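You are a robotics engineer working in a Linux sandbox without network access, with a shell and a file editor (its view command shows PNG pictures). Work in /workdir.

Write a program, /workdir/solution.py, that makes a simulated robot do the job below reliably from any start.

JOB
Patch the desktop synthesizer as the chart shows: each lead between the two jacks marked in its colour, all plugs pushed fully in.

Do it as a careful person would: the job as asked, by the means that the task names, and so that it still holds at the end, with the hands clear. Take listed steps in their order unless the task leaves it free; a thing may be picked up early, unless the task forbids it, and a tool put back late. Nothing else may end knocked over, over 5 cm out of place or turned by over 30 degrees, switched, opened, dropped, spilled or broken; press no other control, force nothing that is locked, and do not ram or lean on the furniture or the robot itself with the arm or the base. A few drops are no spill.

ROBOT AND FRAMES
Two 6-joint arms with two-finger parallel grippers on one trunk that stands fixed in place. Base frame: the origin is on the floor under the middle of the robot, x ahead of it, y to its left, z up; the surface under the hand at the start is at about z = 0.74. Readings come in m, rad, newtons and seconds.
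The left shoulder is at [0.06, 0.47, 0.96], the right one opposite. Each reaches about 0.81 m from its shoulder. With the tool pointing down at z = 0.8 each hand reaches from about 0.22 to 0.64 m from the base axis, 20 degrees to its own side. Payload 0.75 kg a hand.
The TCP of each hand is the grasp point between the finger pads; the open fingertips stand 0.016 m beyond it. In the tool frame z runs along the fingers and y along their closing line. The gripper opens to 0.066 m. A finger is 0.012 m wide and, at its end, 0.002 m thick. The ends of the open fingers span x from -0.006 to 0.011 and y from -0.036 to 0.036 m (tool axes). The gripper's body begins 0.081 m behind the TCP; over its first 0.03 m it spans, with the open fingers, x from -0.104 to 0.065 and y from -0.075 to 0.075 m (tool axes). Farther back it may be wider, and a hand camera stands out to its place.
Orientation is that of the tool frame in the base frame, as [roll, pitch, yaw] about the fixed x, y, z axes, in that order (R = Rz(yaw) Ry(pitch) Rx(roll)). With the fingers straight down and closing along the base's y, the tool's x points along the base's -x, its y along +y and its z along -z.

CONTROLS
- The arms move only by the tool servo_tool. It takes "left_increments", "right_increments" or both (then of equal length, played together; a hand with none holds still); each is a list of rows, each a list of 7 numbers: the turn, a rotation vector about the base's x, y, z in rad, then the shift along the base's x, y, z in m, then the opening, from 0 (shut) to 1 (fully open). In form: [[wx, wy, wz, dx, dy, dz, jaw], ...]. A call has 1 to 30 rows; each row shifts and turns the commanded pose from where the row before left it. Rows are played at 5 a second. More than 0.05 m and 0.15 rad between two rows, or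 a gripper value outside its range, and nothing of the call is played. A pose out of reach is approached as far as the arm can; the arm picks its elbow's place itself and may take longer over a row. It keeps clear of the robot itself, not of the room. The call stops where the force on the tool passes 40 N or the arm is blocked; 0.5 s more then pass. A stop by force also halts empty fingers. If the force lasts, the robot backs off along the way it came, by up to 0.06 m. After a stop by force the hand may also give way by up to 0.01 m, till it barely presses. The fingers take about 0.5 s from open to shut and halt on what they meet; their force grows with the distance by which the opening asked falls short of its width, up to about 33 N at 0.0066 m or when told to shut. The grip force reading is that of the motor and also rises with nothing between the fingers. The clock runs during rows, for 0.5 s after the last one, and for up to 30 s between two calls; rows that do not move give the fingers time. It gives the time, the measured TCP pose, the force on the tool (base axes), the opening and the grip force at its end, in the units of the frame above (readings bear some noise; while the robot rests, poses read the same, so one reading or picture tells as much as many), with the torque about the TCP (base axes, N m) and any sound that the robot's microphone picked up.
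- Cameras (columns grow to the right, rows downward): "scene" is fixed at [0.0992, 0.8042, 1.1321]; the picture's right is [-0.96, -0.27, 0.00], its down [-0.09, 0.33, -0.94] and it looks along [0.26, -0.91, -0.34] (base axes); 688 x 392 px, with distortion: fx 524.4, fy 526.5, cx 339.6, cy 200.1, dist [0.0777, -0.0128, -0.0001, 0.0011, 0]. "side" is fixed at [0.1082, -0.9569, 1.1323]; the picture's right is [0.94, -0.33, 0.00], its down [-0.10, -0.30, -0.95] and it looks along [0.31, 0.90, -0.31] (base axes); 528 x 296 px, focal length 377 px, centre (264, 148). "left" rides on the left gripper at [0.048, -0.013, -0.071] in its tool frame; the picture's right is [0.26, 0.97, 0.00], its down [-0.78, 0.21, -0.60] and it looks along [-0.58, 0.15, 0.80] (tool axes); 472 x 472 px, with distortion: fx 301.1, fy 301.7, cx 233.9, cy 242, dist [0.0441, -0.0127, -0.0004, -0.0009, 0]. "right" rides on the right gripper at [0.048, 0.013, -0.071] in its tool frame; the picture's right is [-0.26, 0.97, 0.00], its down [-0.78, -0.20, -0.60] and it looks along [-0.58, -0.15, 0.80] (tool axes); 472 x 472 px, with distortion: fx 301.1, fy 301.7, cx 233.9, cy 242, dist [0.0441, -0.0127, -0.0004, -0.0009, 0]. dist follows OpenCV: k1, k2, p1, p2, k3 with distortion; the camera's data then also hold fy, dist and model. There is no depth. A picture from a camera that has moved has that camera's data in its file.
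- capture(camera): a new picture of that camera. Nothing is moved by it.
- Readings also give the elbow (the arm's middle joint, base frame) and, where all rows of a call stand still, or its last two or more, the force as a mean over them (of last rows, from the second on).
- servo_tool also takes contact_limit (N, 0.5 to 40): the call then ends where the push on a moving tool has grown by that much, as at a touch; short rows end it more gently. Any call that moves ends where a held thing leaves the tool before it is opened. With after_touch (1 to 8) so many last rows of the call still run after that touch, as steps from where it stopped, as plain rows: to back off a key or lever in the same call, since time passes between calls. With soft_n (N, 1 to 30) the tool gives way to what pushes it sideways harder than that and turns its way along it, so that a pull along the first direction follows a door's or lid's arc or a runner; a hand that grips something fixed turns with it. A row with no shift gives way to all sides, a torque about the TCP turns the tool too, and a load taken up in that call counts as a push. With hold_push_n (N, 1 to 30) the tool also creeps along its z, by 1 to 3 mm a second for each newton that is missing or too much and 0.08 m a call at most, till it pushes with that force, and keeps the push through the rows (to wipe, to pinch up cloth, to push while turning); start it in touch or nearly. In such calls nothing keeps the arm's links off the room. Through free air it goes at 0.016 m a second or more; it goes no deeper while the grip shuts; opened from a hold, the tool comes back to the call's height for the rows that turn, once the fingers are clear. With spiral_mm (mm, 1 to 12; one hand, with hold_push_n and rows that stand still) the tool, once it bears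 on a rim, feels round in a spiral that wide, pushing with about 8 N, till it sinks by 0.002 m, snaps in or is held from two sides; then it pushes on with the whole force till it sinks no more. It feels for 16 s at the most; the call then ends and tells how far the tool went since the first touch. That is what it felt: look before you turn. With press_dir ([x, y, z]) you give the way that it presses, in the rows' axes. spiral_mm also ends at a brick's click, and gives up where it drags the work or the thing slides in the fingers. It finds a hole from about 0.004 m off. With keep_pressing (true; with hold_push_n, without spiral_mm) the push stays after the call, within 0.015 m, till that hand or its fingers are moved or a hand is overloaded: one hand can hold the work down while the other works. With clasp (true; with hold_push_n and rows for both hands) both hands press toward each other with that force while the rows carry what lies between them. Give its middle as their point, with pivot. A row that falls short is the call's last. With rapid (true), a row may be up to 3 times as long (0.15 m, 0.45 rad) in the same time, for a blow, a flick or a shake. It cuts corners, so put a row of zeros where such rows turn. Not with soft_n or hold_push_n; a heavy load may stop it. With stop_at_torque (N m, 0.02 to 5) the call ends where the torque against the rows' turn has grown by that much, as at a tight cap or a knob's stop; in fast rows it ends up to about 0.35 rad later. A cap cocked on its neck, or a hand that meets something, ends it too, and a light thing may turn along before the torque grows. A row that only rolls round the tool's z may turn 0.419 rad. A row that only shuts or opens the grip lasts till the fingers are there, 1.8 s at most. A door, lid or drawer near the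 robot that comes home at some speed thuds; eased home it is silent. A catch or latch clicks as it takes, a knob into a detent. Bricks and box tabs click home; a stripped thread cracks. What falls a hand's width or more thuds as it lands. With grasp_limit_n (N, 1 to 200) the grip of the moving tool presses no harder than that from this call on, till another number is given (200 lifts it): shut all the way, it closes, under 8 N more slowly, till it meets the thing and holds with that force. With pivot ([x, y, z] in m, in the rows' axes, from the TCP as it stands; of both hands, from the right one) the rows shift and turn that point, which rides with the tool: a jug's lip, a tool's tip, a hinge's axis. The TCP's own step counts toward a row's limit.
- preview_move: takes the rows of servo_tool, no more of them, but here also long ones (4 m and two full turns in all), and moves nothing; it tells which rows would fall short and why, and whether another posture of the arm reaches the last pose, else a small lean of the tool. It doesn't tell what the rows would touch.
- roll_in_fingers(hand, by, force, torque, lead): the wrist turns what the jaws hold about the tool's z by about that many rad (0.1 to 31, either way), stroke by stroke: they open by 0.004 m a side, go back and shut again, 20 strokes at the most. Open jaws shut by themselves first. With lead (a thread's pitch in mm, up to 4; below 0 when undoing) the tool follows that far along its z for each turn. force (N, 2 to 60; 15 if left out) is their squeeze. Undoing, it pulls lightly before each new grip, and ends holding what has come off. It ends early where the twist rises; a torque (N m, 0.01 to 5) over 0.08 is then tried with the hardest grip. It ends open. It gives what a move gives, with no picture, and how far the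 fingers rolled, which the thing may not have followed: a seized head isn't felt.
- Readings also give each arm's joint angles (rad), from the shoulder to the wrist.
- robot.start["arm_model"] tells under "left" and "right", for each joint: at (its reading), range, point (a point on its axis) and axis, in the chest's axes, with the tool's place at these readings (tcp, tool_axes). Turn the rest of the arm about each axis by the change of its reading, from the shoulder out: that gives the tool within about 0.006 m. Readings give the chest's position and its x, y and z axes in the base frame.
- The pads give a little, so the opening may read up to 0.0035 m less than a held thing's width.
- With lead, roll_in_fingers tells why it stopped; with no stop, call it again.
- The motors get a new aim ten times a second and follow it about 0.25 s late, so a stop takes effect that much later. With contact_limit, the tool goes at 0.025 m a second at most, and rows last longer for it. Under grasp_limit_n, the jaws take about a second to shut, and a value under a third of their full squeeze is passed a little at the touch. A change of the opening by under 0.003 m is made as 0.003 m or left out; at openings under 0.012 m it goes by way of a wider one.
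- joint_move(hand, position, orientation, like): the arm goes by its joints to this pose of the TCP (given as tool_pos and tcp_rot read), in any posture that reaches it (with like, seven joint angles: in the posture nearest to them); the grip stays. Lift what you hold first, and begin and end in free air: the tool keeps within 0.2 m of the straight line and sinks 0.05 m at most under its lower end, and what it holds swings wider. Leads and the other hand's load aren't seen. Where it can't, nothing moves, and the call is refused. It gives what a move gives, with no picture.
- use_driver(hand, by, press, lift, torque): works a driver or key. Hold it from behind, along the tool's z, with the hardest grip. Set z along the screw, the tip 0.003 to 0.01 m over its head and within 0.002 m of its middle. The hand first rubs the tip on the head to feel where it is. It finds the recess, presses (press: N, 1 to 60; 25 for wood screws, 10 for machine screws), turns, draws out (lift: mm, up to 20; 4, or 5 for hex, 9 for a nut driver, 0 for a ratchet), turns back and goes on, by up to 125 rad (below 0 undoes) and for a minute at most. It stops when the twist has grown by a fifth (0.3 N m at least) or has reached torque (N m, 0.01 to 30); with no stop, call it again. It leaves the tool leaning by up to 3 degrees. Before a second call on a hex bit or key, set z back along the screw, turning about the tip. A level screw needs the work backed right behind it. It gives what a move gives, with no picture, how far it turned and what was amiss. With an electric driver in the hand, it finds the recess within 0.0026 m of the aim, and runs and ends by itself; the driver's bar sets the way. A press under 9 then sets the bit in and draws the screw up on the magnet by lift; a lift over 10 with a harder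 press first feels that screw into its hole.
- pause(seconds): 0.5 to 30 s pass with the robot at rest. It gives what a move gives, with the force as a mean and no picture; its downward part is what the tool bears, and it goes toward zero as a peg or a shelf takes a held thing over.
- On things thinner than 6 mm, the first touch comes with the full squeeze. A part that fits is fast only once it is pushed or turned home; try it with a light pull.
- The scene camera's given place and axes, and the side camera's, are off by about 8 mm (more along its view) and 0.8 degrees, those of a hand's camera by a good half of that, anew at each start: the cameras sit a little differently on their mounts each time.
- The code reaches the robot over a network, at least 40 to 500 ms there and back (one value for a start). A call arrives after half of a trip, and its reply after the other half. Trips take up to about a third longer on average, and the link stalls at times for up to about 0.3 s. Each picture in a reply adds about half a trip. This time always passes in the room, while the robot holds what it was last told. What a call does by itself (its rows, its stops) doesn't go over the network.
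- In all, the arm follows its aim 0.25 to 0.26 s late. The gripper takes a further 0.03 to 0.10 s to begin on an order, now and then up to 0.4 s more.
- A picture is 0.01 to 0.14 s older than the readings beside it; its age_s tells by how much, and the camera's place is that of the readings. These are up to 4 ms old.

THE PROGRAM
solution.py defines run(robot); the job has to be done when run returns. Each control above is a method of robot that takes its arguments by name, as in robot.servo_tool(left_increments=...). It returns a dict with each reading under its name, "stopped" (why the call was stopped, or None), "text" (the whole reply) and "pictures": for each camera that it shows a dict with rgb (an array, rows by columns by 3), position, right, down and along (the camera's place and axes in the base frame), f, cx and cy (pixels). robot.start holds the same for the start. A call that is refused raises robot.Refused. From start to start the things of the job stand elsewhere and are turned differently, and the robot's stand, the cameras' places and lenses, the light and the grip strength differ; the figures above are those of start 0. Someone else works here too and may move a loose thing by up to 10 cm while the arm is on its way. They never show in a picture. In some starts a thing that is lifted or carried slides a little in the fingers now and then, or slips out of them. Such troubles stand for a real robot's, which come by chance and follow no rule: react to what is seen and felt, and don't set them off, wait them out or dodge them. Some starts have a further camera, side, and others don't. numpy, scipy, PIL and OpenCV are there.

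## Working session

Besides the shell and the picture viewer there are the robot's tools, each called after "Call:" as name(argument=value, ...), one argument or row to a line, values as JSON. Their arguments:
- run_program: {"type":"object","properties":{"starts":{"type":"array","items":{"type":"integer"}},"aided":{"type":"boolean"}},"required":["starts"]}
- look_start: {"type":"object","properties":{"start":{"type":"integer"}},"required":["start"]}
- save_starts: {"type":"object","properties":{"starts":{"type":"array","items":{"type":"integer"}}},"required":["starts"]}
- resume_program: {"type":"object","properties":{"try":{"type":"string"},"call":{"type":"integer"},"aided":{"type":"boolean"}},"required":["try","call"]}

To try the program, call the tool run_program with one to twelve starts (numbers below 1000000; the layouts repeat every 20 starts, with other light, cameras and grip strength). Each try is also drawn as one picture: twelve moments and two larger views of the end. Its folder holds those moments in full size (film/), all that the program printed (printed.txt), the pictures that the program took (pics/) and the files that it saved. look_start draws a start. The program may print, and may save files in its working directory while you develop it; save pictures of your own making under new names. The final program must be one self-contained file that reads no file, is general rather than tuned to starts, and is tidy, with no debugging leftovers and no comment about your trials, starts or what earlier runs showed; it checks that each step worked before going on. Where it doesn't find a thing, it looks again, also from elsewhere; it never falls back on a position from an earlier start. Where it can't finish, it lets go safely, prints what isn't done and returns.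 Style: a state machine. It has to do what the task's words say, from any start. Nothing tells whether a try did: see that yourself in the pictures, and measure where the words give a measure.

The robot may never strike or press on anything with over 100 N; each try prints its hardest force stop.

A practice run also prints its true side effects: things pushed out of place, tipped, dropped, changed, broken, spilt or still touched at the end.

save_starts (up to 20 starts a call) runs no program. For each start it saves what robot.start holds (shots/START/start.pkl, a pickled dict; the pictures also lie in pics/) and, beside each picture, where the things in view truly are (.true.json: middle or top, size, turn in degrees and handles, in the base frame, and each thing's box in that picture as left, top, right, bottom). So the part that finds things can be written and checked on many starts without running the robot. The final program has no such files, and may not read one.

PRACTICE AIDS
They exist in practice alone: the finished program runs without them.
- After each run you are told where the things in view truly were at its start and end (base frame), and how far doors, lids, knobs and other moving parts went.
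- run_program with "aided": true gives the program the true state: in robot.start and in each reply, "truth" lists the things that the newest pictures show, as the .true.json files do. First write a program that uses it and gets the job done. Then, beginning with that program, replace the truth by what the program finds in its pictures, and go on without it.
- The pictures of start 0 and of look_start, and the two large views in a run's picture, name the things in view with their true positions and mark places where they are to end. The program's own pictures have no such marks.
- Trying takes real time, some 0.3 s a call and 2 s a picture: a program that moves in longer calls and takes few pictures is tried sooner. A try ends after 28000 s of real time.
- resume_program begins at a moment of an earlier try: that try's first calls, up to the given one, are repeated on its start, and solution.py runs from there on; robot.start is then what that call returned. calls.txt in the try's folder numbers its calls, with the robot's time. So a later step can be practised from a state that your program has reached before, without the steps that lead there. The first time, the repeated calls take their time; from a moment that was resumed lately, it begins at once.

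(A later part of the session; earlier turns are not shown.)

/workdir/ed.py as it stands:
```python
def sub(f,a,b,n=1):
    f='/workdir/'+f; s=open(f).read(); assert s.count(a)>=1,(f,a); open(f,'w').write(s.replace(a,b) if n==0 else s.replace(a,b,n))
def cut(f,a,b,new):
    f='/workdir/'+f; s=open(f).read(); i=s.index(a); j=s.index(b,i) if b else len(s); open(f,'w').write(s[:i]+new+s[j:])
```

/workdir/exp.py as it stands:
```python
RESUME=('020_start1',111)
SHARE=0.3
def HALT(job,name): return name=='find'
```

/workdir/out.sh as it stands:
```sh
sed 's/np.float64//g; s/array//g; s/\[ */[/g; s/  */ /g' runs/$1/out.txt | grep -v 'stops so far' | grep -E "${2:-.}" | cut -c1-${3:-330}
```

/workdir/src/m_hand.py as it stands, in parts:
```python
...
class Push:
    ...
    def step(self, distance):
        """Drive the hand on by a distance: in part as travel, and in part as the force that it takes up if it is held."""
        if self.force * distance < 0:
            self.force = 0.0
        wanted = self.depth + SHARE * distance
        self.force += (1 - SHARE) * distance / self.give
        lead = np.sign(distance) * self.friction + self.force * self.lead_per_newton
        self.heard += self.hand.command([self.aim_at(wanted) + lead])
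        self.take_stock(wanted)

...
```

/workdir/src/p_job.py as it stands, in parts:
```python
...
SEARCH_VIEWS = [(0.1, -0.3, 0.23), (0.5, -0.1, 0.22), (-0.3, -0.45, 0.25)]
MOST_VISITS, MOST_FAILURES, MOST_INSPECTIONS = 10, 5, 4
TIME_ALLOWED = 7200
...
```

```bash
cd /workdir && python3 - <<'E'
from ed import *
sub('src/m_hand.py',"SHARE * distance\n","0.3 * distance\n")
sub('src/m_hand.py',"(1 - SHARE) * distance","0.7 * distance")
sub('src/p_job.py',"MOST_INSPECTIONS = 10, 5, 4","MOST_INSPECTIONS = 12, 5, 4")
E
: > exp.py; sh mk.sh && python3 -c "import solution" && rm -f out.txt; df -h . | tail -1; du -sh runs
```

```text
/dev/vda        252G  4.8G   77G   6% /
3.2G	runs
```

Call:
run_program(
  starts=[22,24,25,26,27,28,29,30,32,34,36,37],
  aided=true,
)

```text
start 22: the program ran to its end; ended at 973 s after 607 calls; force stops 0; side effects: none; picture: runs/023_start22/film.png
truly, at the start (base frame, m): green patch lead middle [0.47, 0.312, 0.751]; green patch plug middle [0.34, 0.331, 0.755], turned -91.0 degrees; green patch plug middle [0.339, 0.296, 0.755], turned -91.0 degrees; red patch lead middle [0.469, 0.242, 0.751]; red patch plug middle [0.339, 0.261, 0.755], turned -91.0 degrees; red patch plug middle [0.338, 0.226, 0.755], turned -91.0 degrees; white patch lead middle [0.469, 0.172, 0.751]; white patch plug middle [0.338, 0.191, 0.755], turned -91.0 degrees; white patch plug middle [0.338, 0.156, 0.755], turned -91.0 degrees; yellow patch lead middle [0.464, -0.248, 0.751]; yellow patch plug middle [0.333, -0.229, 0.755], turned -91.0 degrees; yellow patch plug middle [0.333, -0.264, 0.755], turned -91.0 degrees; orange patch lead middle [0.463, -0.318, 0.751]; orange patch plug middle [0.332, -0.299, 0.755], turned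 -91.0 degrees; orange patch plug middle [0.332, -0.334, 0.755], turned -91.0 degrees; blue patch lead middle [0.462, -0.388, 0.751]
truly, at the end (base frame, m): green patch lead middle [0.54, -0.037, 0.844]; green patch plug middle [0.454, -0.011, 0.801], turned 164.0 degrees; green patch plug middle [0.453, -0.063, 0.801], turned -117.0 degrees; red patch lead middle [0.535, 0.051, 0.828]; red patch plug middle [0.455, 0.041, 0.801], turned 151.0 degrees; red patch plug middle [0.455, 0.093, 0.801], turned -101.0 degrees; white patch lead middle [0.503, -0.096, 0.825]; white patch plug middle [0.411, -0.063, 0.801], turned -107.0 degrees; white patch plug middle [0.452, -0.167, 0.801], turned -22.0 degrees; yellow patch lead middle [0.456, -0.041, 0.826]; yellow patch plug middle [0.413, 0.093, 0.801], turned -149.0 degrees; yellow patch plug middle [0.453, -0.115, 0.801], turned -94.0 degrees; orange patch lead middle [0.494, -0.132, 0.849]; orange patch plug middle [0.41, -0.167, 0.801], turned -89.0 degrees; orange patch plug middle [0.411, -0.115, 0.801], turned -28.0 degrees; blue patch lead middle [0.516, 0.031, 0.846]

start 24: the program ran to its end; ended at 1278 s after 656 calls; force stops 0; side effects: none; picture: runs/023_start24/film.png
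truly, at the start (base frame, m): green patch lead middle [0.481, 0.327, 0.751]; green patch plug middle [0.35, 0.346, 0.755], turned -91.0 degrees; green patch plug middle [0.35, 0.311, 0.755], turned -91.0 degrees; red patch lead middle [0.48, 0.257, 0.751]; red patch plug middle [0.35, 0.276, 0.755], turned -91.0 degrees; red patch plug middle [0.349, 0.241, 0.755], turned -91.0 degrees; white patch lead middle [0.479, 0.187, 0.751]; white patch plug middle [0.349, 0.206, 0.755], turned -91.0 degrees; white patch plug middle [0.349, 0.171, 0.755], turned -91.0 degrees; yellow patch lead middle [0.475, -0.233, 0.751]; yellow patch plug middle [0.344, -0.214, 0.755], turned -91.0 degrees; yellow patch plug middle [0.344, -0.249, 0.755], turned -91.0 degrees; orange patch lead middle [0.474, -0.303, 0.751]; orange patch plug middle [0.344, -0.284, 0.755], turned -91.0 degrees; orange patch plug middle [0.343, -0.319, 0.755], turned -91.0 degrees; blue patch lead middle [0.474, -0.373, 0.751]
truly, at the end (base frame, m): green patch lead middle [0.551, -0.029, 0.839]; green patch plug middle [0.465, 0.004, 0.801], turned -169.0 degrees; green patch plug middle [0.464, -0.048, 0.801], turned -117.0 degrees; red patch lead middle [0.538, 0.064, 0.807]; red patch plug middle [0.466, 0.056, 0.801], turned 150.0 degrees; red patch plug middle [0.466, 0.108, 0.801], turned -99.0 degrees; white patch lead middle [0.518, -0.098, 0.825]; white patch plug middle [0.422, -0.048, 0.801], turned -113.0 degrees; white patch plug middle [0.463, -0.152, 0.801], turned -8.0 degrees; yellow patch lead middle [0.465, -0.023, 0.83]; yellow patch plug middle [0.464, -0.1, 0.801], turned -81.0 degrees; yellow patch plug middle [0.424, 0.109, 0.801], turned 65.0 degrees; orange patch lead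 middle [0.494, -0.092, 0.856]; orange patch plug middle [0.421, -0.151, 0.801], turned -48.0 degrees; orange patch plug middle [0.422, -0.099, 0.801], turned 86.0 degrees; blue patch lead middle [0.522, 0.053, 0.851]

start 25: the program ran to its end; ended at 1147 s after 606 calls; force stops 0; side effects: none; picture: runs/023_start25/film.png
truly, at the start (base frame, m): green patch lead middle [0.465, 0.318, 0.751]; green patch plug middle [0.334, 0.335, 0.755], turned -90.0 degrees; green patch plug middle [0.334, 0.3, 0.755], turned -90.0 degrees; red patch lead middle [0.465, 0.248, 0.751]; red patch plug middle [0.334, 0.265, 0.755], turned -90.0 degrees; red patch plug middle [0.335, 0.23, 0.755], turned -90.0 degrees; white patch lead middle [0.466, 0.178, 0.751]; white patch plug middle [0.335, 0.195, 0.755], turned -90.0 degrees; white patch plug middle [0.335, 0.16, 0.755], turned -90.0 degrees; yellow patch lead middle [0.468, -0.242, 0.751]; yellow patch plug middle [0.337, -0.225, 0.755], turned -90.0 degrees; yellow patch plug middle [0.337, -0.26, 0.755], turned -90.0 degrees; orange patch lead middle [0.468, -0.312, 0.751]; orange patch plug middle [0.337, -0.295, 0.755], turned -90.0 degrees; orange patch plug middle [0.337, -0.33, 0.755], turned -90.0 degrees; blue patch lead middle [0.468, -0.382, 0.751]
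truly, at the end (base frame, m): green patch lead middle [0.537, -0.019, 0.84]; green patch plug middle [0.453, -0.006, 0.801], turned 153.0 degrees; green patch plug middle [0.453, -0.058, 0.801], turned -103.0 degrees; red patch lead middle [0.526, 0.059, 0.806]; red patch plug middle [0.453, 0.046, 0.801], turned 149.0 degrees; red patch plug middle [0.453, 0.098, 0.801], turned -105.0 degrees; white patch lead middle [0.505, -0.09, 0.839]; white patch plug middle [0.453, -0.162, 0.801], turned 143.0 degrees; white patch plug middle [0.411, -0.059, 0.801], turned -143.0 degrees; yellow patch lead middle [0.486, -0.002, 0.828]; yellow patch plug middle [0.411, 0.097, 0.801], turned -168.0 degrees; yellow patch plug middle [0.453, -0.11, 0.801], turned -85.0 degrees; orange patch lead middle [0.491, -0.116, 0.857]; orange patch plug middle [0.411, -0.162, 0.801], turned -89.0 degrees; orange patch plug middle [0.411, -0.111, 0.801], turned -23.0 degrees; blue patch lead middle [0.515, 0.037, 0.84]

start 26: the program ran to its end; ended at 1127 s after 763 calls; force stops 1, the hardest at 40 N; side effects: none; picture: runs/023_start26/film.png
truly, at the start (base frame, m): green patch lead middle [0.472, 0.332, 0.751]; green patch plug middle [0.341, 0.349, 0.755], turned -90.0 degrees; green patch plug middle [0.341, 0.314, 0.755], turned -90.0 degrees; red patch lead middle [0.472, 0.262, 0.751]; red patch plug middle [0.341, 0.279, 0.755], turned -90.0 degrees; red patch plug middle [0.341, 0.244, 0.755], turned -90.0 degrees; white patch lead middle [0.472, 0.192, 0.751]; white patch plug middle [0.341, 0.209, 0.755], turned -90.0 degrees; white patch plug middle [0.342, 0.174, 0.755], turned -90.0 degrees; yellow patch lead middle [0.474, -0.228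, 0.751]; yellow patch plug middle [0.344, -0.211, 0.755], turned -90.0 degrees; yellow patch plug middle [0.344, -0.246, 0.755], turned -90.0 degrees; orange patch lead middle [0.475, -0.298, 0.751]; orange patch plug middle [0.344, -0.281, 0.755], turned -90.0 degrees; orange patch plug middle [0.344, -0.316, 0.755], turned -90.0 degrees; blue patch lead middle [0.475, -0.368, 0.751]
truly, at the end (base frame, m): green patch lead middle [0.548, -0.009, 0.841]; green patch plug middle [0.461, 0.008, 0.801], turned 164.0 degrees; green patch plug middle [0.462, -0.043, 0.801], turned -110.0 degrees; red patch lead middle [0.521, 0.05, 0.812]; red patch plug middle [0.46, 0.06, 0.801], turned 79.0 degrees; red patch plug middle [0.459, 0.112, 0.801], turned -155.0 degrees; white patch lead middle [0.516, -0.083, 0.826]; white patch plug middle [0.42, -0.044, 0.801], turned -103.0 degrees; white patch plug middle [0.464, -0.147, 0.801], turned -8.0 degrees; yellow patch lead middle [0.495, 0.009, 0.833]; yellow patch plug middle [0.417, 0.112, 0.801], turned -141.0 degrees; yellow patch plug middle [0.463, -0.095, 0.801], turned -75.0 degrees; orange patch lead middle [0.505, -0.114, 0.851]; orange patch plug middle [0.422, -0.148, 0.801], turned -80.0 degrees; orange patch plug middle [0.421, -0.096, 0.801], turned -21.0 degrees; blue patch lead middle [0.522, 0.053, 0.84]
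Trouble: the right hand was held back: stopped in row 1 (right hand): the force on the tool passed its limit at 40 N (the readings are from after the stop); the commanded pose is now the measured one

start 27: the program ran to its end; ended at 920 s after 555 calls; force stops 0; side effects: none; picture: runs/023_start27/film.png
truly, at the start (base frame, m): green patch lead middle [0.421, 0.373, 0.751]; green patch plug middle [0.29, 0.388, 0.755], turned -89.0 degrees; green patch plug middle [0.29, 0.354, 0.755], turned -89.0 degrees; red patch lead middle [0.422, 0.303, 0.751]; red patch plug middle [0.291, 0.318, 0.755], turned -89.0 degrees; red patch plug middle [0.291, 0.283, 0.755], turned -89.0 degrees; white patch lead middle [0.423, 0.233, 0.751]; white patch plug middle [0.292, 0.248, 0.755], turned -89.0 degrees; white patch plug middle [0.292, 0.214, 0.755], turned -89.0 degrees; yellow patch lead middle [0.429, -0.187, 0.751]; yellow patch plug middle [0.298, -0.171, 0.755], turned -89.0 degrees; yellow patch plug middle [0.299, -0.206, 0.755], turned -89.0 degrees; orange patch lead middle [0.43, -0.257, 0.751]; orange patch plug middle [0.299, -0.241, 0.755], turned -89.0 degrees; orange patch plug middle [0.3, -0.276, 0.755], turned -89.0 degrees; blue patch lead middle [0.431, -0.327, 0.751]
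truly, at the end (base frame, m): green patch lead middle [0.498, 0.022, 0.849]; green patch plug middle [0.414, -0.003, 0.801], turned -158.0 degrees; green patch plug middle [0.413, 0.049, 0.801], turned -93.0 degrees; red patch lead middle [0.491, 0.11, 0.825]; red patch plug middle [0.412, 0.101, 0.801], turned 154.0 degrees; red patch plug middle [0.411, 0.153, 0.801], turned -95.0 degrees; white patch lead middle [0.368, -0.066, 0.822]; white patch plug middle [0.416, -0.107, 0.801], turned -118.0 degrees; white patch plug middle [0.372, -0.004, 0.801], turned 158.0 degrees; yellow patch lead middle [0.399, 0.023, 0.821]; yellow patch plug middle [0.369, 0.152, 0.801], turned -154.0 degrees; yellow patch plug middle [0.415, -0.055, 0.801], turned -78.0 degrees; orange patch lead middle [0.456, -0.071, 0.849]; orange patch plug middle [0.374, -0.108, 0.801], turned -79.0 degrees; orange patch plug middle [0.373, -0.056, 0.801], turned -16.0 degrees; blue patch lead middle [0.475, 0.091, 0.843]

start 28: the program ran to its end; ended at 912 s after 559 calls; force stops 0; side effects: none; picture: runs/023_start28/film.png
truly, at the start (base frame, m): green patch lead middle [0.459, 0.32, 0.751]; green patch plug middle [0.328, 0.338, 0.755], turned -90.0 degrees; green patch plug middle [0.328, 0.303, 0.755], turned -90.0 degrees; red patch lead middle [0.458, 0.25, 0.751]; red patch plug middle [0.328, 0.268, 0.755], turned -90.0 degrees; red patch plug middle [0.328, 0.233, 0.755], turned -90.0 degrees; white patch lead middle [0.458, 0.18, 0.751]; white patch plug middle [0.327, 0.198, 0.755], turned -90.0 degrees; white patch plug middle [0.327, 0.163, 0.755], turned -90.0 degrees; yellow patch lead middle [0.456, -0.24, 0.751]; yellow patch plug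 middle [0.325, -0.222, 0.755], turned -90.0 degrees; yellow patch plug middle [0.325, -0.257, 0.755], turned -90.0 degrees; orange patch lead middle [0.455, -0.31, 0.751]; orange patch plug middle [0.324, -0.292, 0.755], turned -90.0 degrees; orange patch plug middle [0.324, -0.327, 0.755], turned -90.0 degrees; blue patch lead middle [0.455, -0.38, 0.751]
truly, at the end (base frame, m): green patch lead middle [0.531, -0.022, 0.843]; green patch plug middle [0.444, -0.004, 0.801], turned -99.0 degrees; green patch plug middle [0.444, -0.056, 0.801], turned -109.0 degrees; red patch lead middle [0.52, 0.057, 0.813]; red patch plug middle [0.444, 0.048, 0.801], turned 149.0 degrees; red patch plug middle [0.445, 0.1, 0.801], turned -100.0 degrees; white patch lead middle [0.493, -0.085, 0.867]; white patch plug middle [0.443, -0.16, 0.801], turned 142.0 degrees; white patch plug middle [0.402, -0.056, 0.801], turned -120.0 degrees; yellow patch lead middle [0.474, -0.004, 0.829]; yellow patch plug middle [0.403, 0.1, 0.802], turned -162.0 degrees; yellow patch plug middle [0.443, -0.108, 0.801], turned -74.0 degrees; orange patch lead middle [0.482, -0.13, 0.867]; orange patch plug middle [0.401, -0.16, 0.801], turned -83.0 degrees; orange patch plug middle [0.401, -0.108, 0.801], turned -40.0 degrees; blue patch lead middle [0.506, 0.04, 0.845]

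start 29: the program ran to its end; ended at 970 s after 604 calls; force stops 0; side effects: none; picture: runs/023_start29/film.png
truly, at the start (base frame, m): green patch lead middle [0.458, 0.33, 0.751]; green patch plug middle [0.328, 0.348, 0.755], turned -90.0 degrees; green patch plug middle [0.328, 0.313, 0.755], turned -90.0 degrees; red patch lead middle [0.458, 0.26, 0.751]; red patch plug middle [0.328, 0.278, 0.755], turned -90.0 degrees; red patch plug middle [0.327, 0.243, 0.755], turned -90.0 degrees; white patch lead middle [0.458, 0.19, 0.751]; white patch plug middle [0.327, 0.208, 0.755], turned -90.0 degrees; white patch plug middle [0.327, 0.173, 0.755], turned -90.0 degrees; yellow patch lead middle [0.457, -0.23, 0.751]; yellow patch plug middle [0.326, -0.212, 0.755], turned -90.0 degrees; yellow patch plug middle [0.326, -0.247, 0.755], turned -90.0 degrees; orange patch lead middle [0.456, -0.3, 0.751]; orange patch plug middle [0.326, -0.282, 0.755], turned -90.0 degrees; orange patch plug middle [0.326, -0.317, 0.755], turned -90.0 degrees; blue patch lead middle [0.456, -0.37, 0.751]
truly, at the end (base frame, m): green patch lead middle [0.53, -0.023, 0.846]; green patch plug middle [0.445, 0.006, 0.801], turned -177.0 degrees; green patch plug middle [0.445, -0.046, 0.801], turned -98.0 degrees; red patch lead middle [0.527, 0.07, 0.836]; red patch plug middle [0.445, 0.058, 0.801], turned 170.0 degrees; red patch plug middle [0.445, 0.11, 0.801], turned -98.0 degrees; white patch lead middle [0.495, -0.077, 0.842]; white patch plug middle [0.403, -0.046, 0.801], turned -101.0 degrees; white patch plug middle [0.444, -0.15, 0.801], turned -21.0 degrees; yellow patch lead middle [0.49, 0.003, 0.83]; yellow patch plug middle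 [0.403, 0.11, 0.801], turned -166.0 degrees; yellow patch plug middle [0.444, -0.098, 0.801], turned -73.0 degrees; orange patch lead middle [0.485, -0.111, 0.853]; orange patch plug middle [0.402, -0.15, 0.801], turned -84.0 degrees; orange patch plug middle [0.402, -0.098, 0.801], turned -21.0 degrees; blue patch lead middle [0.507, 0.05, 0.853]
Trouble: the green plug was missed

start 30: the program ran to its end; ended at 1085 s after 661 calls; force stops 0; side effects: none; picture: runs/023_start30/film.png
truly, at the start (base frame, m): green patch lead middle [0.466, 0.275, 0.751]; green patch plug middle [0.335, 0.292, 0.755], turned -90.0 degrees; green patch plug middle [0.335, 0.257, 0.755], turned -90.0 degrees; red patch lead middle [0.466, 0.205, 0.751]; red patch plug middle [0.335, 0.222, 0.755], turned -90.0 degrees; red patch plug middle [0.335, 0.187, 0.755], turned -90.0 degrees; white patch lead middle [0.466, 0.135, 0.751]; white patch plug middle [0.335, 0.152, 0.755], turned -90.0 degrees; white patch plug middle [0.335, 0.117, 0.755], turned -90.0 degrees; yellow patch lead middle [0.466, -0.285, 0.751]; yellow patch plug middle [0.335, -0.268, 0.755], turned -90.0 degrees; yellow patch plug middle [0.335, -0.303, 0.755], turned -90.0 degrees; orange patch lead middle [0.466, -0.355, 0.751]; orange patch plug middle [0.335, -0.338, 0.755], turned -90.0 degrees; orange patch plug middle [0.335, -0.373, 0.755], turned -90.0 degrees; blue patch lead middle [0.466, -0.426, 0.751]
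truly, at the end (base frame, m): green patch lead middle [0.532, -0.071, 0.812]; green patch plug middle [0.453, -0.049, 0.801], turned 144.0 degrees; green patch plug middle [0.453, -0.101, 0.801], turned -110.0 degrees; red patch lead middle [0.533, 0.012, 0.828]; red patch plug middle [0.453, 0.003, 0.801], turned 146.0 degrees; red patch plug middle [0.453, 0.055, 0.801], turned -99.0 degrees; white patch lead middle [0.46, -0.208, 0.823]; white patch plug middle [0.411, -0.101, 0.801], turned -107.0 degrees; white patch plug middle [0.453, -0.205, 0.801], turned -73.0 degrees; yellow patch lead middle [0.452, -0.072, 0.824]; yellow patch plug middle [0.411, 0.055, 0.801], turned -153.0 degrees; yellow patch plug middle [0.453, -0.153, 0.801], turned -103.0 degrees; orange patch lead middle [0.488, -0.155, 0.854]; orange patch plug middle [0.411, -0.205, 0.801], turned -79.0 degrees; orange patch plug middle [0.411, -0.153, 0.801], turned 74.0 degrees; blue patch lead middle [0.516, -0.008, 0.856]
Trouble: the white plug could not be seen over its jack

start 32: the program ran to its end; ended at 1085 s after 613 calls; force stops 0; side effects: none; picture: runs/023_start32/film.png
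truly, at the start (base frame, m): green patch lead middle [0.366, 0.275, 0.751]; green patch plug middle [0.235, 0.292, 0.755], turned -90.0 degrees; green patch plug middle [0.235, 0.258, 0.755], turned -90.0 degrees; red patch lead middle [0.366, 0.205, 0.751]; red patch plug middle [0.235, 0.222, 0.755], turned -90.0 degrees; red patch plug middle [0.235, 0.188, 0.755], turned -90.0 degrees; white patch lead middle [0.366, 0.135, 0.751]; white patch plug middle [0.235, 0.152, 0.755], turned -90.0 degrees; white patch plug middle [0.235, 0.118, 0.755], turned -90.0 degrees; yellow patch lead middle [0.366, -0.285, 0.751]; yellow patch plug middle [0.235, -0.267, 0.755], turned -90.0 degrees; yellow patch plug middle [0.235, -0.302, 0.755], turned -90.0 degrees; orange patch lead middle [0.366, -0.355, 0.751]; orange patch plug middle [0.235, -0.337, 0.755], turned -90.0 degrees; orange patch plug middle [0.235, -0.372, 0.755], turned -90.0 degrees; blue patch lead middle [0.366, -0.425, 0.751]
truly, at the end (base frame, m): green patch lead middle [0.438, -0.08, 0.839]; green patch plug middle [0.353, -0.048, 0.801], turned 171.0 degrees; green patch plug middle [0.353, -0.1, 0.801], turned -112.0 degrees; red patch lead middle [0.431, 0.017, 0.807]; red patch plug middle [0.353, 0.056, 0.801], turned -158.0 degrees; red patch plug middle [0.353, 0.004, 0.801], turned -114.0 degrees; white patch lead middle [0.341, -0.108, 0.831]; white patch plug middle [0.31, -0.1, 0.801], turned -116.0 degrees; white patch plug middle [0.352, -0.204, 0.802], turned 47.0 degrees; yellow patch lead middle [0.386, -0.047, 0.823]; yellow patch plug middle [0.311, 0.056, 0.801], turned 165.0 degrees; yellow patch plug middle [0.352, -0.152, 0.802], turned -93.0 degrees; orange patch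 lead middle [0.391, -0.164, 0.855]; orange patch plug middle [0.31, -0.204, 0.801], turned -95.0 degrees; orange patch plug middle [0.31, -0.152, 0.802], turned -9.0 degrees; blue patch lead middle [0.413, -0.002, 0.841]

start 34: the program ran to its end; ended at 1113 s after 602 calls; force stops 0; side effects: none; picture: runs/023_start34/film.png
truly, at the start (base frame, m): green patch lead middle [0.456, 0.315, 0.751]; green patch plug middle [0.325, 0.328, 0.755], turned -88.0 degrees; green patch plug middle [0.326, 0.293, 0.755], turned -88.0 degrees; red patch lead middle [0.458, 0.245, 0.751]; red patch plug middle [0.327, 0.258, 0.755], turned -88.0 degrees; red patch plug middle [0.328, 0.223, 0.755], turned -88.0 degrees; white patch lead middle [0.461, 0.175, 0.751]; white patch plug middle [0.329, 0.188, 0.755], turned -88.0 degrees; white patch plug middle [0.331, 0.153, 0.755], turned -88.0 degrees; yellow patch lead middle [0.475, -0.245, 0.751]; yellow patch plug middle [0.343, -0.232, 0.755], turned -88.0 degrees; yellow patch plug middle [0.345, -0.267, 0.755], turned -88.0 degrees; orange patch lead middle [0.477, -0.315, 0.751]; orange patch plug middle [0.346, -0.302, 0.755], turned -88.0 degrees; orange patch plug middle [0.347, -0.336, 0.755], turned -88.0 degrees; blue patch lead middle [0.48, -0.385, 0.751]
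truly, at the end (base frame, m): green patch lead middle [0.539, -0.038, 0.849]; green patch plug middle [0.456, -0.061, 0.801], turned -158.0 degrees; green patch plug middle [0.454, -0.009, 0.801], turned -100.0 degrees; red patch lead middle [0.529, 0.057, 0.814]; red patch plug middle [0.453, 0.043, 0.801], turned 153.0 degrees; red patch plug middle [0.451, 0.095, 0.801], turned -90.0 degrees; white patch lead middle [0.474, -0.072, 0.839]; white patch plug middle [0.414, -0.062, 0.801], turned -101.0 degrees; white patch plug middle [0.46, -0.165, 0.801], turned 29.0 degrees; yellow patch lead middle [0.459, -0.041, 0.825]; yellow patch plug middle [0.409, 0.094, 0.801], turned -157.0 degrees; yellow patch plug middle [0.458, -0.113, 0.802], turned -86.0 degrees; orange patch lead middle [0.497, -0.124, 0.858]; orange patch plug middle [0.418, -0.166, 0.801], turned -81.0 degrees; orange patch plug middle [0.416, -0.114, 0.801], turned -14.0 degrees; blue patch lead middle [0.515, 0.037, 0.843]

start 36: the program ran to its end; ended at 953 s after 577 calls; force stops 0; side effects: none; picture: runs/023_start36/film.png
truly, at the start (base frame, m): green patch lead middle [0.475, 0.325, 0.751]; green patch plug middle [0.345, 0.344, 0.755], turned -91.0 degrees; green patch plug middle [0.345, 0.309, 0.755], turned -91.0 degrees; red patch lead middle [0.475, 0.255, 0.751]; red patch plug middle [0.344, 0.274, 0.755], turned -91.0 degrees; red patch plug middle [0.344, 0.239, 0.755], turned -91.0 degrees; white patch lead middle [0.474, 0.185, 0.751]; white patch plug middle [0.344, 0.204, 0.755], turned -91.0 degrees; white patch plug middle [0.343, 0.169, 0.755], turned -91.0 degrees; yellow patch lead middle [0.47, -0.235, 0.751]; yellow patch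 plug middle [0.34, -0.216, 0.755], turned -91.0 degrees; yellow patch plug middle [0.339, -0.251, 0.755], turned -91.0 degrees; orange patch lead middle [0.469, -0.305, 0.751]; orange patch plug middle [0.339, -0.286, 0.755], turned -91.0 degrees; orange patch plug middle [0.339, -0.321, 0.755], turned -91.0 degrees; blue patch lead middle [0.469, -0.375, 0.751]
truly, at the end (base frame, m): green patch lead middle [0.545, -0.017, 0.846]; green patch plug middle [0.46, 0.001, 0.801], turned 153.0 degrees; green patch plug middle [0.459, -0.051, 0.801], turned -99.0 degrees; red patch lead middle [0.539, 0.068, 0.818]; red patch plug middle [0.46, 0.053, 0.801], turned 151.0 degrees; red patch plug middle [0.46, 0.105, 0.801], turned -103.0 degrees; white patch lead middle [0.509, -0.085, 0.824]; white patch plug middle [0.417, -0.051, 0.801], turned -113.0 degrees; white patch plug middle [0.459, -0.155, 0.801], turned -23.0 degrees; yellow patch lead middle [0.486, -0.001, 0.828]; yellow patch plug middle [0.418, 0.105, 0.801], turned -174.0 degrees; yellow patch plug middle [0.459, -0.103, 0.801], turned -78.0 degrees; orange patch lead middle [0.5, -0.117, 0.852]; orange patch plug middle [0.417, -0.155, 0.801], turned -81.0 degrees; orange patch plug middle [0.417, -0.103, 0.801], turned -21.0 degrees; blue patch lead middle [0.522, 0.043, 0.844]

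start 37: the program ran to its end; ended at 961 s after 548 calls; force stops 0; side effects: none; picture: runs/023_start37/film.png
truly, at the start (base frame, m): green patch lead middle [0.466, 0.325, 0.751]; green patch plug middle [0.335, 0.342, 0.755], turned -90.0 degrees; green patch plug middle [0.335, 0.308, 0.755], turned -90.0 degrees; red patch lead middle [0.466, 0.255, 0.751]; red patch plug middle [0.335, 0.272, 0.755], turned -90.0 degrees; red patch plug middle [0.335, 0.238, 0.755], turned -90.0 degrees; white patch lead middle [0.466, 0.185, 0.751]; white patch plug middle [0.335, 0.202, 0.755], turned -90.0 degrees; white patch plug middle [0.335, 0.168, 0.755], turned -90.0 degrees; yellow patch lead middle [0.466, -0.235, 0.751]; yellow patch plug middle [0.335, -0.217, 0.755], turned -90.0 degrees; yellow patch plug middle [0.335, -0.252, 0.755], turned -90.0 degrees; orange patch lead middle [0.466, -0.305, 0.751]; orange patch plug middle [0.335, -0.287, 0.755], turned -90.0 degrees; orange patch plug middle [0.335, -0.322, 0.755], turned -90.0 degrees; blue patch lead middle [0.466, -0.375, 0.751]
truly, at the end (base frame, m): green patch lead middle [0.542, -0.016, 0.844]; green patch plug middle [0.454, 0.001, 0.801], turned -104.0 degrees; green patch plug middle [0.454, -0.051, 0.801], turned -100.0 degrees; red patch lead middle [0.532, 0.069, 0.816]; red patch plug middle [0.454, 0.053, 0.801], turned 152.0 degrees; red patch plug middle [0.454, 0.105, 0.801], turned -95.0 degrees; white patch lead middle [0.507, -0.089, 0.825]; white patch plug middle [0.412, -0.051, 0.801], turned -102.0 degrees; white patch plug middle [0.454, -0.155, 0.801], turned -9.0 degrees; yellow patch lead middle [0.484, 0.003, 0.828]; yellow patch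 plug middle [0.412, 0.105, 0.801], turned 172.0 degrees; yellow patch plug middle [0.454, -0.103, 0.801], turned -77.0 degrees; orange patch lead middle [0.494, -0.118, 0.853]; orange patch plug middle [0.412, -0.155, 0.801], turned -91.0 degrees; orange patch plug middle [0.412, -0.103, 0.801], turned -20.0 degrees; blue patch lead middle [0.518, 0.041, 0.846]
```

```bash
cd /workdir && python3 summ.py 023
```

```text
023_start22 | re01#3 l 10N! s1.2 | re11#13 l L 10N! s1.1 | ye41#24 r 13N! s0.2 | ye02#34 rpin1.57 O 13N! s0.3 | bl30#46 r 10N! s1.3 | bl12#56 rtw-0.12 7N! s-0.7 | gr31#66 l L L w u L 18N! s0.2 | gr21#81 lpin1.57 O cwu w u L 9N! s0.5 | wh32#95 l cwu SWEEP u SWEEP u L 12N! s0.3 | wh51#109 lpin1.85 O 15N! s0.3 | or52#121 r 11N! s0.1 | or42#131 r 11N! s0.3 INSPECT || END 12 t 973.1 real 1644 

023_start24 | re01#3 l 9N! s-0.2 | re11#13 l 12N! s-0.2 | ye41#23 rpin1.85 O 12N! s-0.3 | ye02#35 rpin1.57 O 8N! s-0.2 | bl30#47 rpin1.57 O 12N! s1.0 | bl12#59 r L 11N! s0.2 | gr31#70 l L 11N! s0.6 | gr21#81 lpin1.85 O L 12N! s-0.1 | wh32#94 l 11N! s-0.5 | wh51#104 lpin1.85 O 10N! s-0.2 | or52#116 rpin1.57 O 11N! s-0.3 | or42#128 r L 10N! s0.8 INSPECT || END 12 t 1277.8 real 1999 

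023_start25 | re01#3 l L 10N! s0.3 | re11#14 l 12N! s1.3 | ye41#24 r cwu w u L L 13N! s-0.0 | ye02#37 rpin1.85 O 8N! s0.1 | bl30#49 r L 12N! s-0.1 | bl12#60 rtw-0.12 12N! s-0.1 | gr31#70 l 9N! s0.3 | gr21#80 lpin1.57 O 11N! s0.1 | wh32#92 lpin1.85 O 8N! s1.3 | wh51#104 lpin1.57 O cwu w u L 13N! s0.2 | or52#118 r 11N! s0.1 | or42#128 r L 9N! s0.2 INSPECT || END 12 t 1147.1 real 1929 

023_start26 | re01#3 lpin1.85 O 10N! s1.6 | re11#15 ltw0.12 10N! s1.4 | ye41#25 r 10N! s0.0 | ye02#35 rpin1.85 O L L w u L 11N! s0.3 | bl30#52 r cwu w u L 10N! s0.1 | bl12#64 rtw-0.12 <<304 p96 STOP stopped in row 1 (right hand): the force on the tool passed its limit at 40 N (the readings are from afte>> <<304 p96 the right hand was held back: stopped in row 1 (right hand): the force on the tool passed its l>> F rtw-0.12 L 11N! s0.3 | gr31#80 l 11N! s-0.6 | gr21#90 lpin1.57 O cwu w u L L L w u L L L w u L L L w u L L L 11N! s0.1 | wh32#121 l 11N! s-0.3 | wh51#131 lpin1.85 O cwu w u L 12N! s-0.5 | or52#145 r 9N! s-0.3 | or42#155 rtw-0.12 10N! s-0.7 INSPECT || END 12 t 1127.3 real 1992 

023_start27 | re01#3 l 7N! s-0.4 | re11#13 l 14N! s-0.4 | ye41#23 r 24N! s0.2 | ye02#33 rpin1.57 O 9N! s-0.4 | bl30#45 r 11N! s1.3 | bl12#55 rtw-0.12 16N! s-0.3 | gr21#65 l 13N! s-0.4 | gr31#75 ltw0.12 L 11N! s-0.2 | wh51#86 l 11N! s-0.5 | wh32#96 ltw0.24 cwu SWEEP u L 9N! s-0.3 | or52#108 r L 11N! s0.1 | or42#119 rtw-0.12 L 8N! s-0.6 INSPECT || END 12 t 919.8 real 1693 

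023_start28 | re01#3 l 10N! s1.0 | re11#13 l 10N! s1.2 | ye41#23 r 10N! s-0.1 | ye02#33 rpin1.85 O 9N! s-0.2 | bl30#45 r 10N! s1.0 | bl12#55 rtw-0.12 10N! s0.2 | gr31#65 l 11N! s0.1 | gr21#75 ltw0.24 9N! s1.7 | wh32#85 lpin1.85 O 24N! s0.4 | wh51#97 lpin1.57 O cwu w u L 11N! s0.4 | or52#111 r 11N! s0.1 | or42#121 r 17N! s0.1 INSPECT || END 12 t 912.4 real 1588 

023_start29 | re01#3 l 19N! s0.8 | re11#13 l 10N! s-0.3 | ye41#23 r 27N! s-0.0 | ye02#33 rpin1.85 O 12N! s0.0 | bl30#45 r 11N! s1.3 | bl12#55 rtw-0.12 13N! s-0.8 | gr31#65 l 13N! s0.9 | gr21#75 lpin1.85 <<332 p96 the green plug was missed>> F lpin-1.85 O cwu w u L L 12N! s1.1 | wh32#95 l 11N! s-0.2 | wh51#105 lpin1.85 O cwu w u L 16N! s0.1 | or52#119 r 12N! s-0.0 | or42#129 r 15N! s-0.1 INSPECT || END 12 t 970.3 real 1687 

023_start30 | re01#3 l 10N! s0.2 | re11#13 l 11N! s1.4 | ye41#23 r cwu w u L 13N! s-0.4 | ye02#35 rpin1.57 O 10N! s1.1 | bl30#47 r 17N! s-0.0 | gr31#57 l 12N! s1.0 | gr21#67 lpin1.57 O 10N! s-0.5 | bl12#79 rtw-0.12 8N! s1.3 | wh32#89 l cwu SWEEP u L 10N! s-0.3 | wh51#101 lpin1.85 O c w <<470 p144 the white plug could not be seen over its jack>> LAY F r 18N! s-0.5 | or52#121 rbar1.25 O O L 10N! s-0.3 | or42#136 rtw-0.24 L 11N! s-0.5 INSPECT || END 12 t 1085.4 real 1991 

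023_start32 | re11#3 l 9N! s-0.4 | re01#13 ltw0.12 11N! s-0.4 | ye41#23 r 8N! s-0.3 | ye02#33 rbar1.25 O O 10N! s-0.6 | bl30#47 r 23N! s1.2 | bl12#57 rtw-0.12 L 10N! s0.0 | gr31#68 l 18N! s0.5 | gr21#78 lpin1.57 O L L w u L 8N! s-0.2 | wh32#95 l 11N! s-0.6 | wh51#105 lpin-1.57 O cwu w u L 7N! s0.2 | or52#119 r 8N! s0.0 | or42#129 r L L 11N! s-0.4 INSPECT || END 12 t 1084.9 real 2009 

023_start34 | re01#3 l 10N! s0.1 | re11#13 l 10N! s1.2 | ye41#23 r 8N! s0.0 | ye02#33 rpin1.57 O 11N! s-0.0 | bl30#45 r 13N! s-0.3 | bl12#55 rtw-0.12 L 11N! s0.0 | gr21#66 l 12N! s-0.4 | gr31#76 ltw0.12 L 11N! s0.9 | wh32#87 l cwu SWEEP u L 10N! s-0.5 | wh51#99 lpin1.85 O c O O cwu w u L 26N! s-0.3 | or52#118 r 25N! s1.3 | or42#128 r 22N! s0.6 INSPECT || END 12 t 1112.9 real 1913 

023_start36 | re01#3 l 10N! s-0.3 | re11#13 l 10N! s-0.0 | ye41#23 r L 11N! s-0.4 | ye02#34 rpin1.85 O 11N! s-0.1 | bl30#46 r 10N! s0.8 | bl12#56 rtw-0.12 L 11N! s0.1 | gr31#67 l 8N! s0.3 | gr21#77 lpin1.57 O L 12N! s0.4 | wh32#90 l 10N! s0.2 | wh51#100 lpin1.85 O cwu w u L 11N! s-0.1 | or52#114 r 10N! s-0.1 | or42#124 rtw-0.12 10N! s1.2 INSPECT || END 12 t 952.9 real 1699 

023_start37 | re01#3 l 9N! s-0.2 | re11#13 l 10N! s1.1 | ye41#23 r cwu w u L 10N! s-0.4 | ye02#35 rpin1.85 O 14N! s-0.0 | bl30#47 r 11N! s1.2 | bl12#57 rtw-0.12 14N! s1.1 | gr31#67 l 10N! s1.1 | gr21#77 ltw0.24 10N! s0.4 | wh32#87 l 12N! s1.7 | wh51#97 lpin-1.85 O cwu w u L 19N! s-0.0 | or52#111 r 8N! s-0.4 | or42#121 r 8N! s1.7 INSPECT || END 12 t 960.7 real 1706 
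```

View /workdir/runs/023_start26/film.png

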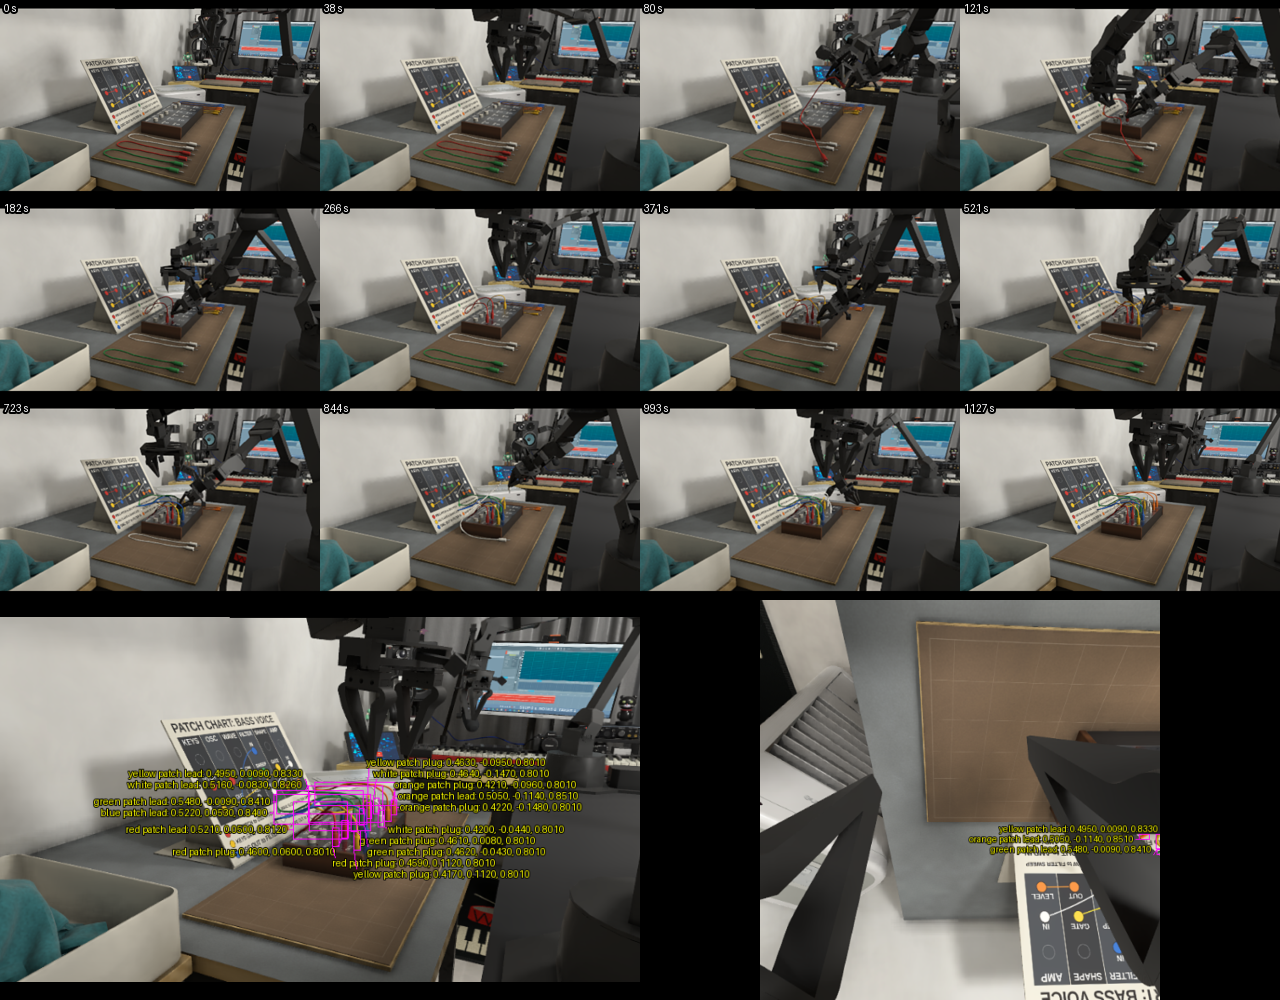

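```bash
cd /workdir && sh out.sh 023_start26 | sed -n '/#64 find/,/recover/p' | cut -c1-420; echo; sh out.sh 023_start26 | sed -n '/#90 find/,/#121 find/p' | cut -c1-170
```

```text
[293 p93] #64 find blue (1, 2) right az0.4 t455
[297 p95] lying [60, 58] [-49. -309. -36.] yaw-130 dip0 moved [0.2 0.3 0.1] 
[297 p95] #66 pick right at-0.005 sw0.86 tw-0.12 for right az0.4
[299 p96] lying [72] [-49. -309. -36.] yaw-129 dip-0 moved [0.6 0. -0.1] 
[300 p96] settle [-1.6 1.5 0.6]
[303 p96] settle [-3.6 1.5 2. ] [-2.4 1.7 1.9] [-1.5 1.5 2. ]
[304 p96] STOP stopped in row 1 (right hand): the force on the tool passed its limit at 40 N (the readings are from after the stop); the commanded pose is now the measured one
[304 p96] PRINT Trouble: the right hand was held back: stopped in row 1 (right hand): the force on the tool passed its limit at 40 N (the readings are from after the stop); the commanded pose is now the measured one
[304 p96] #67 recover 

[393 p120] #90 find green (2, 1) left az0.0 t612
[397 p122] lying [74, 67] [-43. 286. -38.] yaw138 dip-2 moved [0.9 -0.7 -1.5] err[6. -4. -2.] Tdip0
[397 p122] #92 pick left at0.021 sw1.57 tw0.0 for right az0.2
[399 p123] lying [69] [-43. 285. -38.] yaw138 dip-2 moved [0.6 -0. 0.3] err[6. -5. -1.] Tdip0
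[400 p123] settle [0.7 -0.4 0.2]
[401 p123] settle [0.4 -0. 0. ]
[402 p123] shut left 0.0022 [-1.8 1. 3.3]
[403 p123] #93 offer 
[403 p123] meeting axis [-0.9 0.29 -0.31] 0.86 -105 [0.8 0.4 1.8 1.2 0.7 -0.6] [0.8 0.5 1.4 0.9 1. 0.1]
[404 p123] #94 take_over 
[408 p125] meas 4+0- [[59]] 1 held 88.8 [21.3 -3.1 0.2] T72/72
[411 p127] meas 4+0- [[61]] 1 held 88.9 [21. -3.1 0.3] T72/72
[412 p127] settle [2.3 -0.3 1.5]
[413 p127] settle [-0.5 0.7 -1.2]
[414 p127] shut right 0.0106 [-2.3 -3.3 1. ]
[418 p129] meas 0-5+ [[41]] 1 held 47.7 [-6.2 1.4 0.1] T73/71
[420 p129] #95 carry 
[421 p129] #96 watch az0.2
[424 p131] meas 1+2+ [[40, 18]] 2 tip [-3.3 -5.5 19.1] tilt [-1.3 -1.4] held 48.6 [-4.7 0.8 0.2] T3/2
[424 p131] #97 line_up az0.2
[425 p131] settle [3. 2.1 2.9]
[426 p131] settle [-0.7 -0.7 -0.2]
[428 p133] meas 1+1+ [[35, 8]] 2 tip [-1.1 -0.9 2.4] tilt [-0.2 -0.2] held 48.6 [-4.7 0.8 0.2] T1/0
[428 p133] #98 watch az0.2
[431 p135] meas 1+0- [[35, 11]] 2 tip [-0.9 -0.6 2.4] tilt [-0.2 -0.2] held 48.6 [-4.7 0.8 0.2] T1/0
[434 p137] meas 1+1- [[36, 5]] 2 tip [-0.6 -0.4 2.4] tilt [-0.2 -0.2] held 48.6 [-4.7 0.8 0.2] T1/0
[437 p139] meas 1+1- [[39, 16]] 2 tip [-0.4 -0.4 2.5] tilt [-0.2 -0.1] held 48.6 [-4.7 0.8 0.2] T1/0
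[437 p139] #99 line_up az0.2
[439 p139] settle [-2.4 -0.1 1.2] [1.1 -0.1 0.1]
[441 p141] meas 1+1- [[40, 17], [33, 10]] 2 tip [3.7 -0.5 1.8] tilt [0.8 0.4] held 47.8 [-5.8 -1.5 -0.3] T2/1
[441 p141] #100 land 
[449 p143] meas 2+0- [[34, 10]] 2 tip [2.7 0.3 -5.2] tilt [0.3 0.4] held 47.8 [-5.8 -1.5 -0.3] T2/1
[450 p143] push 1.8/1(2.1,-0.0) 2.9/1(3.1,-0.4) 3.7/2(3.0,-0.5) 4.1/3(3.1,-0.3) 4.6/4(3.0,-0.4) 5.6/5(3.0,-0.3)
[450 p143] #101 land 
[458 p145] meas 1+1- [[36, 12]] 2 tip [2.4 -0.5 -2.1] tilt [0.5 0.5] held 47.8 [-5.8 -1.5 -0.3] T1/1
[459 p145] push 0.9/1(2.3,0.0) 1.1/2(2.6,-0.1) 1.4/3(2.8,-0.1) 1.4/4(2.8,-0.1) 2.0/5(3.1,-0.1) 2.3/6(3.3,-0.2)
[459 p145] #102 land 
[466 p147] meas 2+1- [[37, 12]] 2 tip [-0.3 2.5 -0. ] tilt [0.5 0.2] held 47.8 [-5.8 -1.5 -0.3] T1/1
[468 p147] push 0.1/1(2.2,1.8) 0.1/3(2.4,1.9) 0.1/4(2.6,1.9) 0.1/5(2.8,2.0) 0.1/6(2.6,2.1)
[468 p147] #103 watch az0.2
[468 p147] #104 line_up az0.2
[470 p147] settle [3. -0.6 2.6] [-0.7 0.5 -0.5]
[472 p149] meas 2+1- [[36, 14]] 2 tip [-3.8 -0.8 2.2] tilt [-0. 0.] held 47.8 [-5.8 -1.5 -0.3] T2/0
[472 p149] #105 land 
[479 p151] meas 2+1- [[38, 12]] 2 tip [-1.5 0.7 -0.2] tilt [0.3 0.2] held 47.8 [-5.8 -1.5 -0.3] T1/0
[480 p151] push 0.2/1(0.2,1.7) 0.3/2(1.0,1.9) 0.4/4(1.0,2.0) 0.4/5(1.1,1.9) 0.4/6(1.1,1.9)
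[480 p151] #106 land 
[487 p153] meas 1+1- [[36, 12]] 2 tip [-0.3 -1.5 -0.2] tilt [0.4 0.1] held 47.8 [-5.8 -1.5 -0.3] T1/0
[488 p153] push 0.2/1(0.7,-0.0) 0.2/2(1.1,0.4) 0.3/4(1.2,0.3) 0.2/5(1.2,0.2) 0.1/6(1.3,0.2)
[488 p153] #107 land 
[495 p155] meas 2+1- [[37, 14]] 2 tip [-0.3 -0.5 -0.1] tilt [0.5 0.3] held 47.8 [-5.8 -1.5 -0.3] T1/1
[497 p155] push 0.2/1(1.1,-0.1) 0.2/2(1.2,-0.0) 0.2/4(1.4,0.3) 0.3/5(1.4,0.3) 0.3/6(1.2,0.3)
[497 p155] #108 watch az0.2
[497 p155] #109 line_up az0.2
[499 p155] settle [1. 0.8 3.5] [0.4 0.4 0.8]
[501 p157] meas 1+1- [[37, 15]] 2 tip [-2.1 -0.5 3.7] tilt [0.2 0.3] held 47.8 [-5.8 -1.5 -0.3] T1/0
[501 p157] #110 land 
[508 p159] meas 2+1- [[33, 13]] 2 tip [-1.8 -1. -0.4] tilt [0.4 0. ] held 47.8 [-5.8 -1.5 -0.3] T1/0
[509 p159] push 0.1/1(0.2,-1.2) 0.3/2(0.9,-0.1) 0.3/4(0.9,-0.1) 0.4/5(0.9,-0.1) 0.4/6(0.8,-0.1)
[509 p159] #111 land 
[517 p161] meas 1+0- [[35, 12]] 2 tip [1.9 -0.1 -2. ] tilt [0.5 0.3] held 47.8 [-5.8 -1.5 -0.3] T1/1
[518 p161] push 0.5/1(1.7,0.0) 0.6/2(1.8,-0.0) 1.2/3(2.3,0.1) 1.5/4(2.5,0.0) 1.7/5(2.8,0.2) 2.2/6(3.1,0.1)
[518 p161] #112 land 
[525 p163] meas 2+1- [[35, 13]] 2 tip [-2. 1. 0.3] tilt [0.3 0. ] held 47.8 [-5.8 -1.5 -0.3] T1/0
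[527 p163] push -0.2/1(0.2,1.1) -0.2/3(0.3,1.2) -0.1/4(0.5,1.5) -0.1/5(0.6,1.4) -0.2/6(0.7,1.4)
[527 p163] #113 watch az0.2
[527 p163] #114 line_up az0.2
[529 p163] settle [-0.1 1.3 4. ] [-0.2 -0.3 0.6]
[531 p165] meas 1+1- [[36, 17], [40, 11]] 4 tip [-1.8 -1.2 3.3] tilt [-0.2 0.3] held 47.9 [-5.8 -1.9 -0.3] T2/0
[531 p165] #115 land 
[538 p167] meas 2+1- [[36, 12]] 4 tip [-0.4 0. -0.2] tilt [0.2 -0. ] held 47.9 [-5.8 -1.9 -0.3] T1/0
[539 p167] push 0.2/1(-0.1,0.1) 0.2/2(0.2,0.4) 0.3/4(1.0,0.6) 0.3/5(1.0,0.8) 0.3/6(1.2,0.9)
[539 p167] #116 land 
[546 p169] meas 2+0- [[33, 14]] 4 tip [-1. 0.6 -0.3] tilt [0.1 -0.1] held 47.9 [-5.8 -1.9 -0.3] T2/0
[547 p169] push -0.0/1(0.2,1.2) 0.1/3(0.4,1.2) 0.1/4(0.7,1.4) 0.1/5(0.7,1.4) 0.3/6(0.6,1.6)
[547 p169] #117 land 
[556 p171] meas 2+0- [[29, 5]] 4 tip [2.3 -0.3 -6.7] tilt [0.4 0.5] held 47.9 [-5.8 -1.9 -0.3] T2/1
[556 p171] push 0.2/1(0.2,1.7) 0.3/2(0.8,1.8) 1.6/3(2.8,0.9) 2.1/4(3.1,0.9) 3.1/5(3.3,0.9) 4.3/5(3.3,1.0) 6.8/5(3.0,0.8)
[556 p171] #118 press 
[561 p171] TEXT ['heard: snap']
[562 p171] push 8.1/6(3.1,0.7) 9.0/8(3.1,0.8) 9.7/9(3.3,1.1) 10.1/11(3.2,1.0) 14.2/11(2.6,0.6)!
[562 p171] #119 release 
[567 p173] standing (2, 1) 0.1 [52 27] T[0.461, 0.008, 0.801] 1
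[567 p173] #121 find white (3, 2) left az-0.3 t817
```

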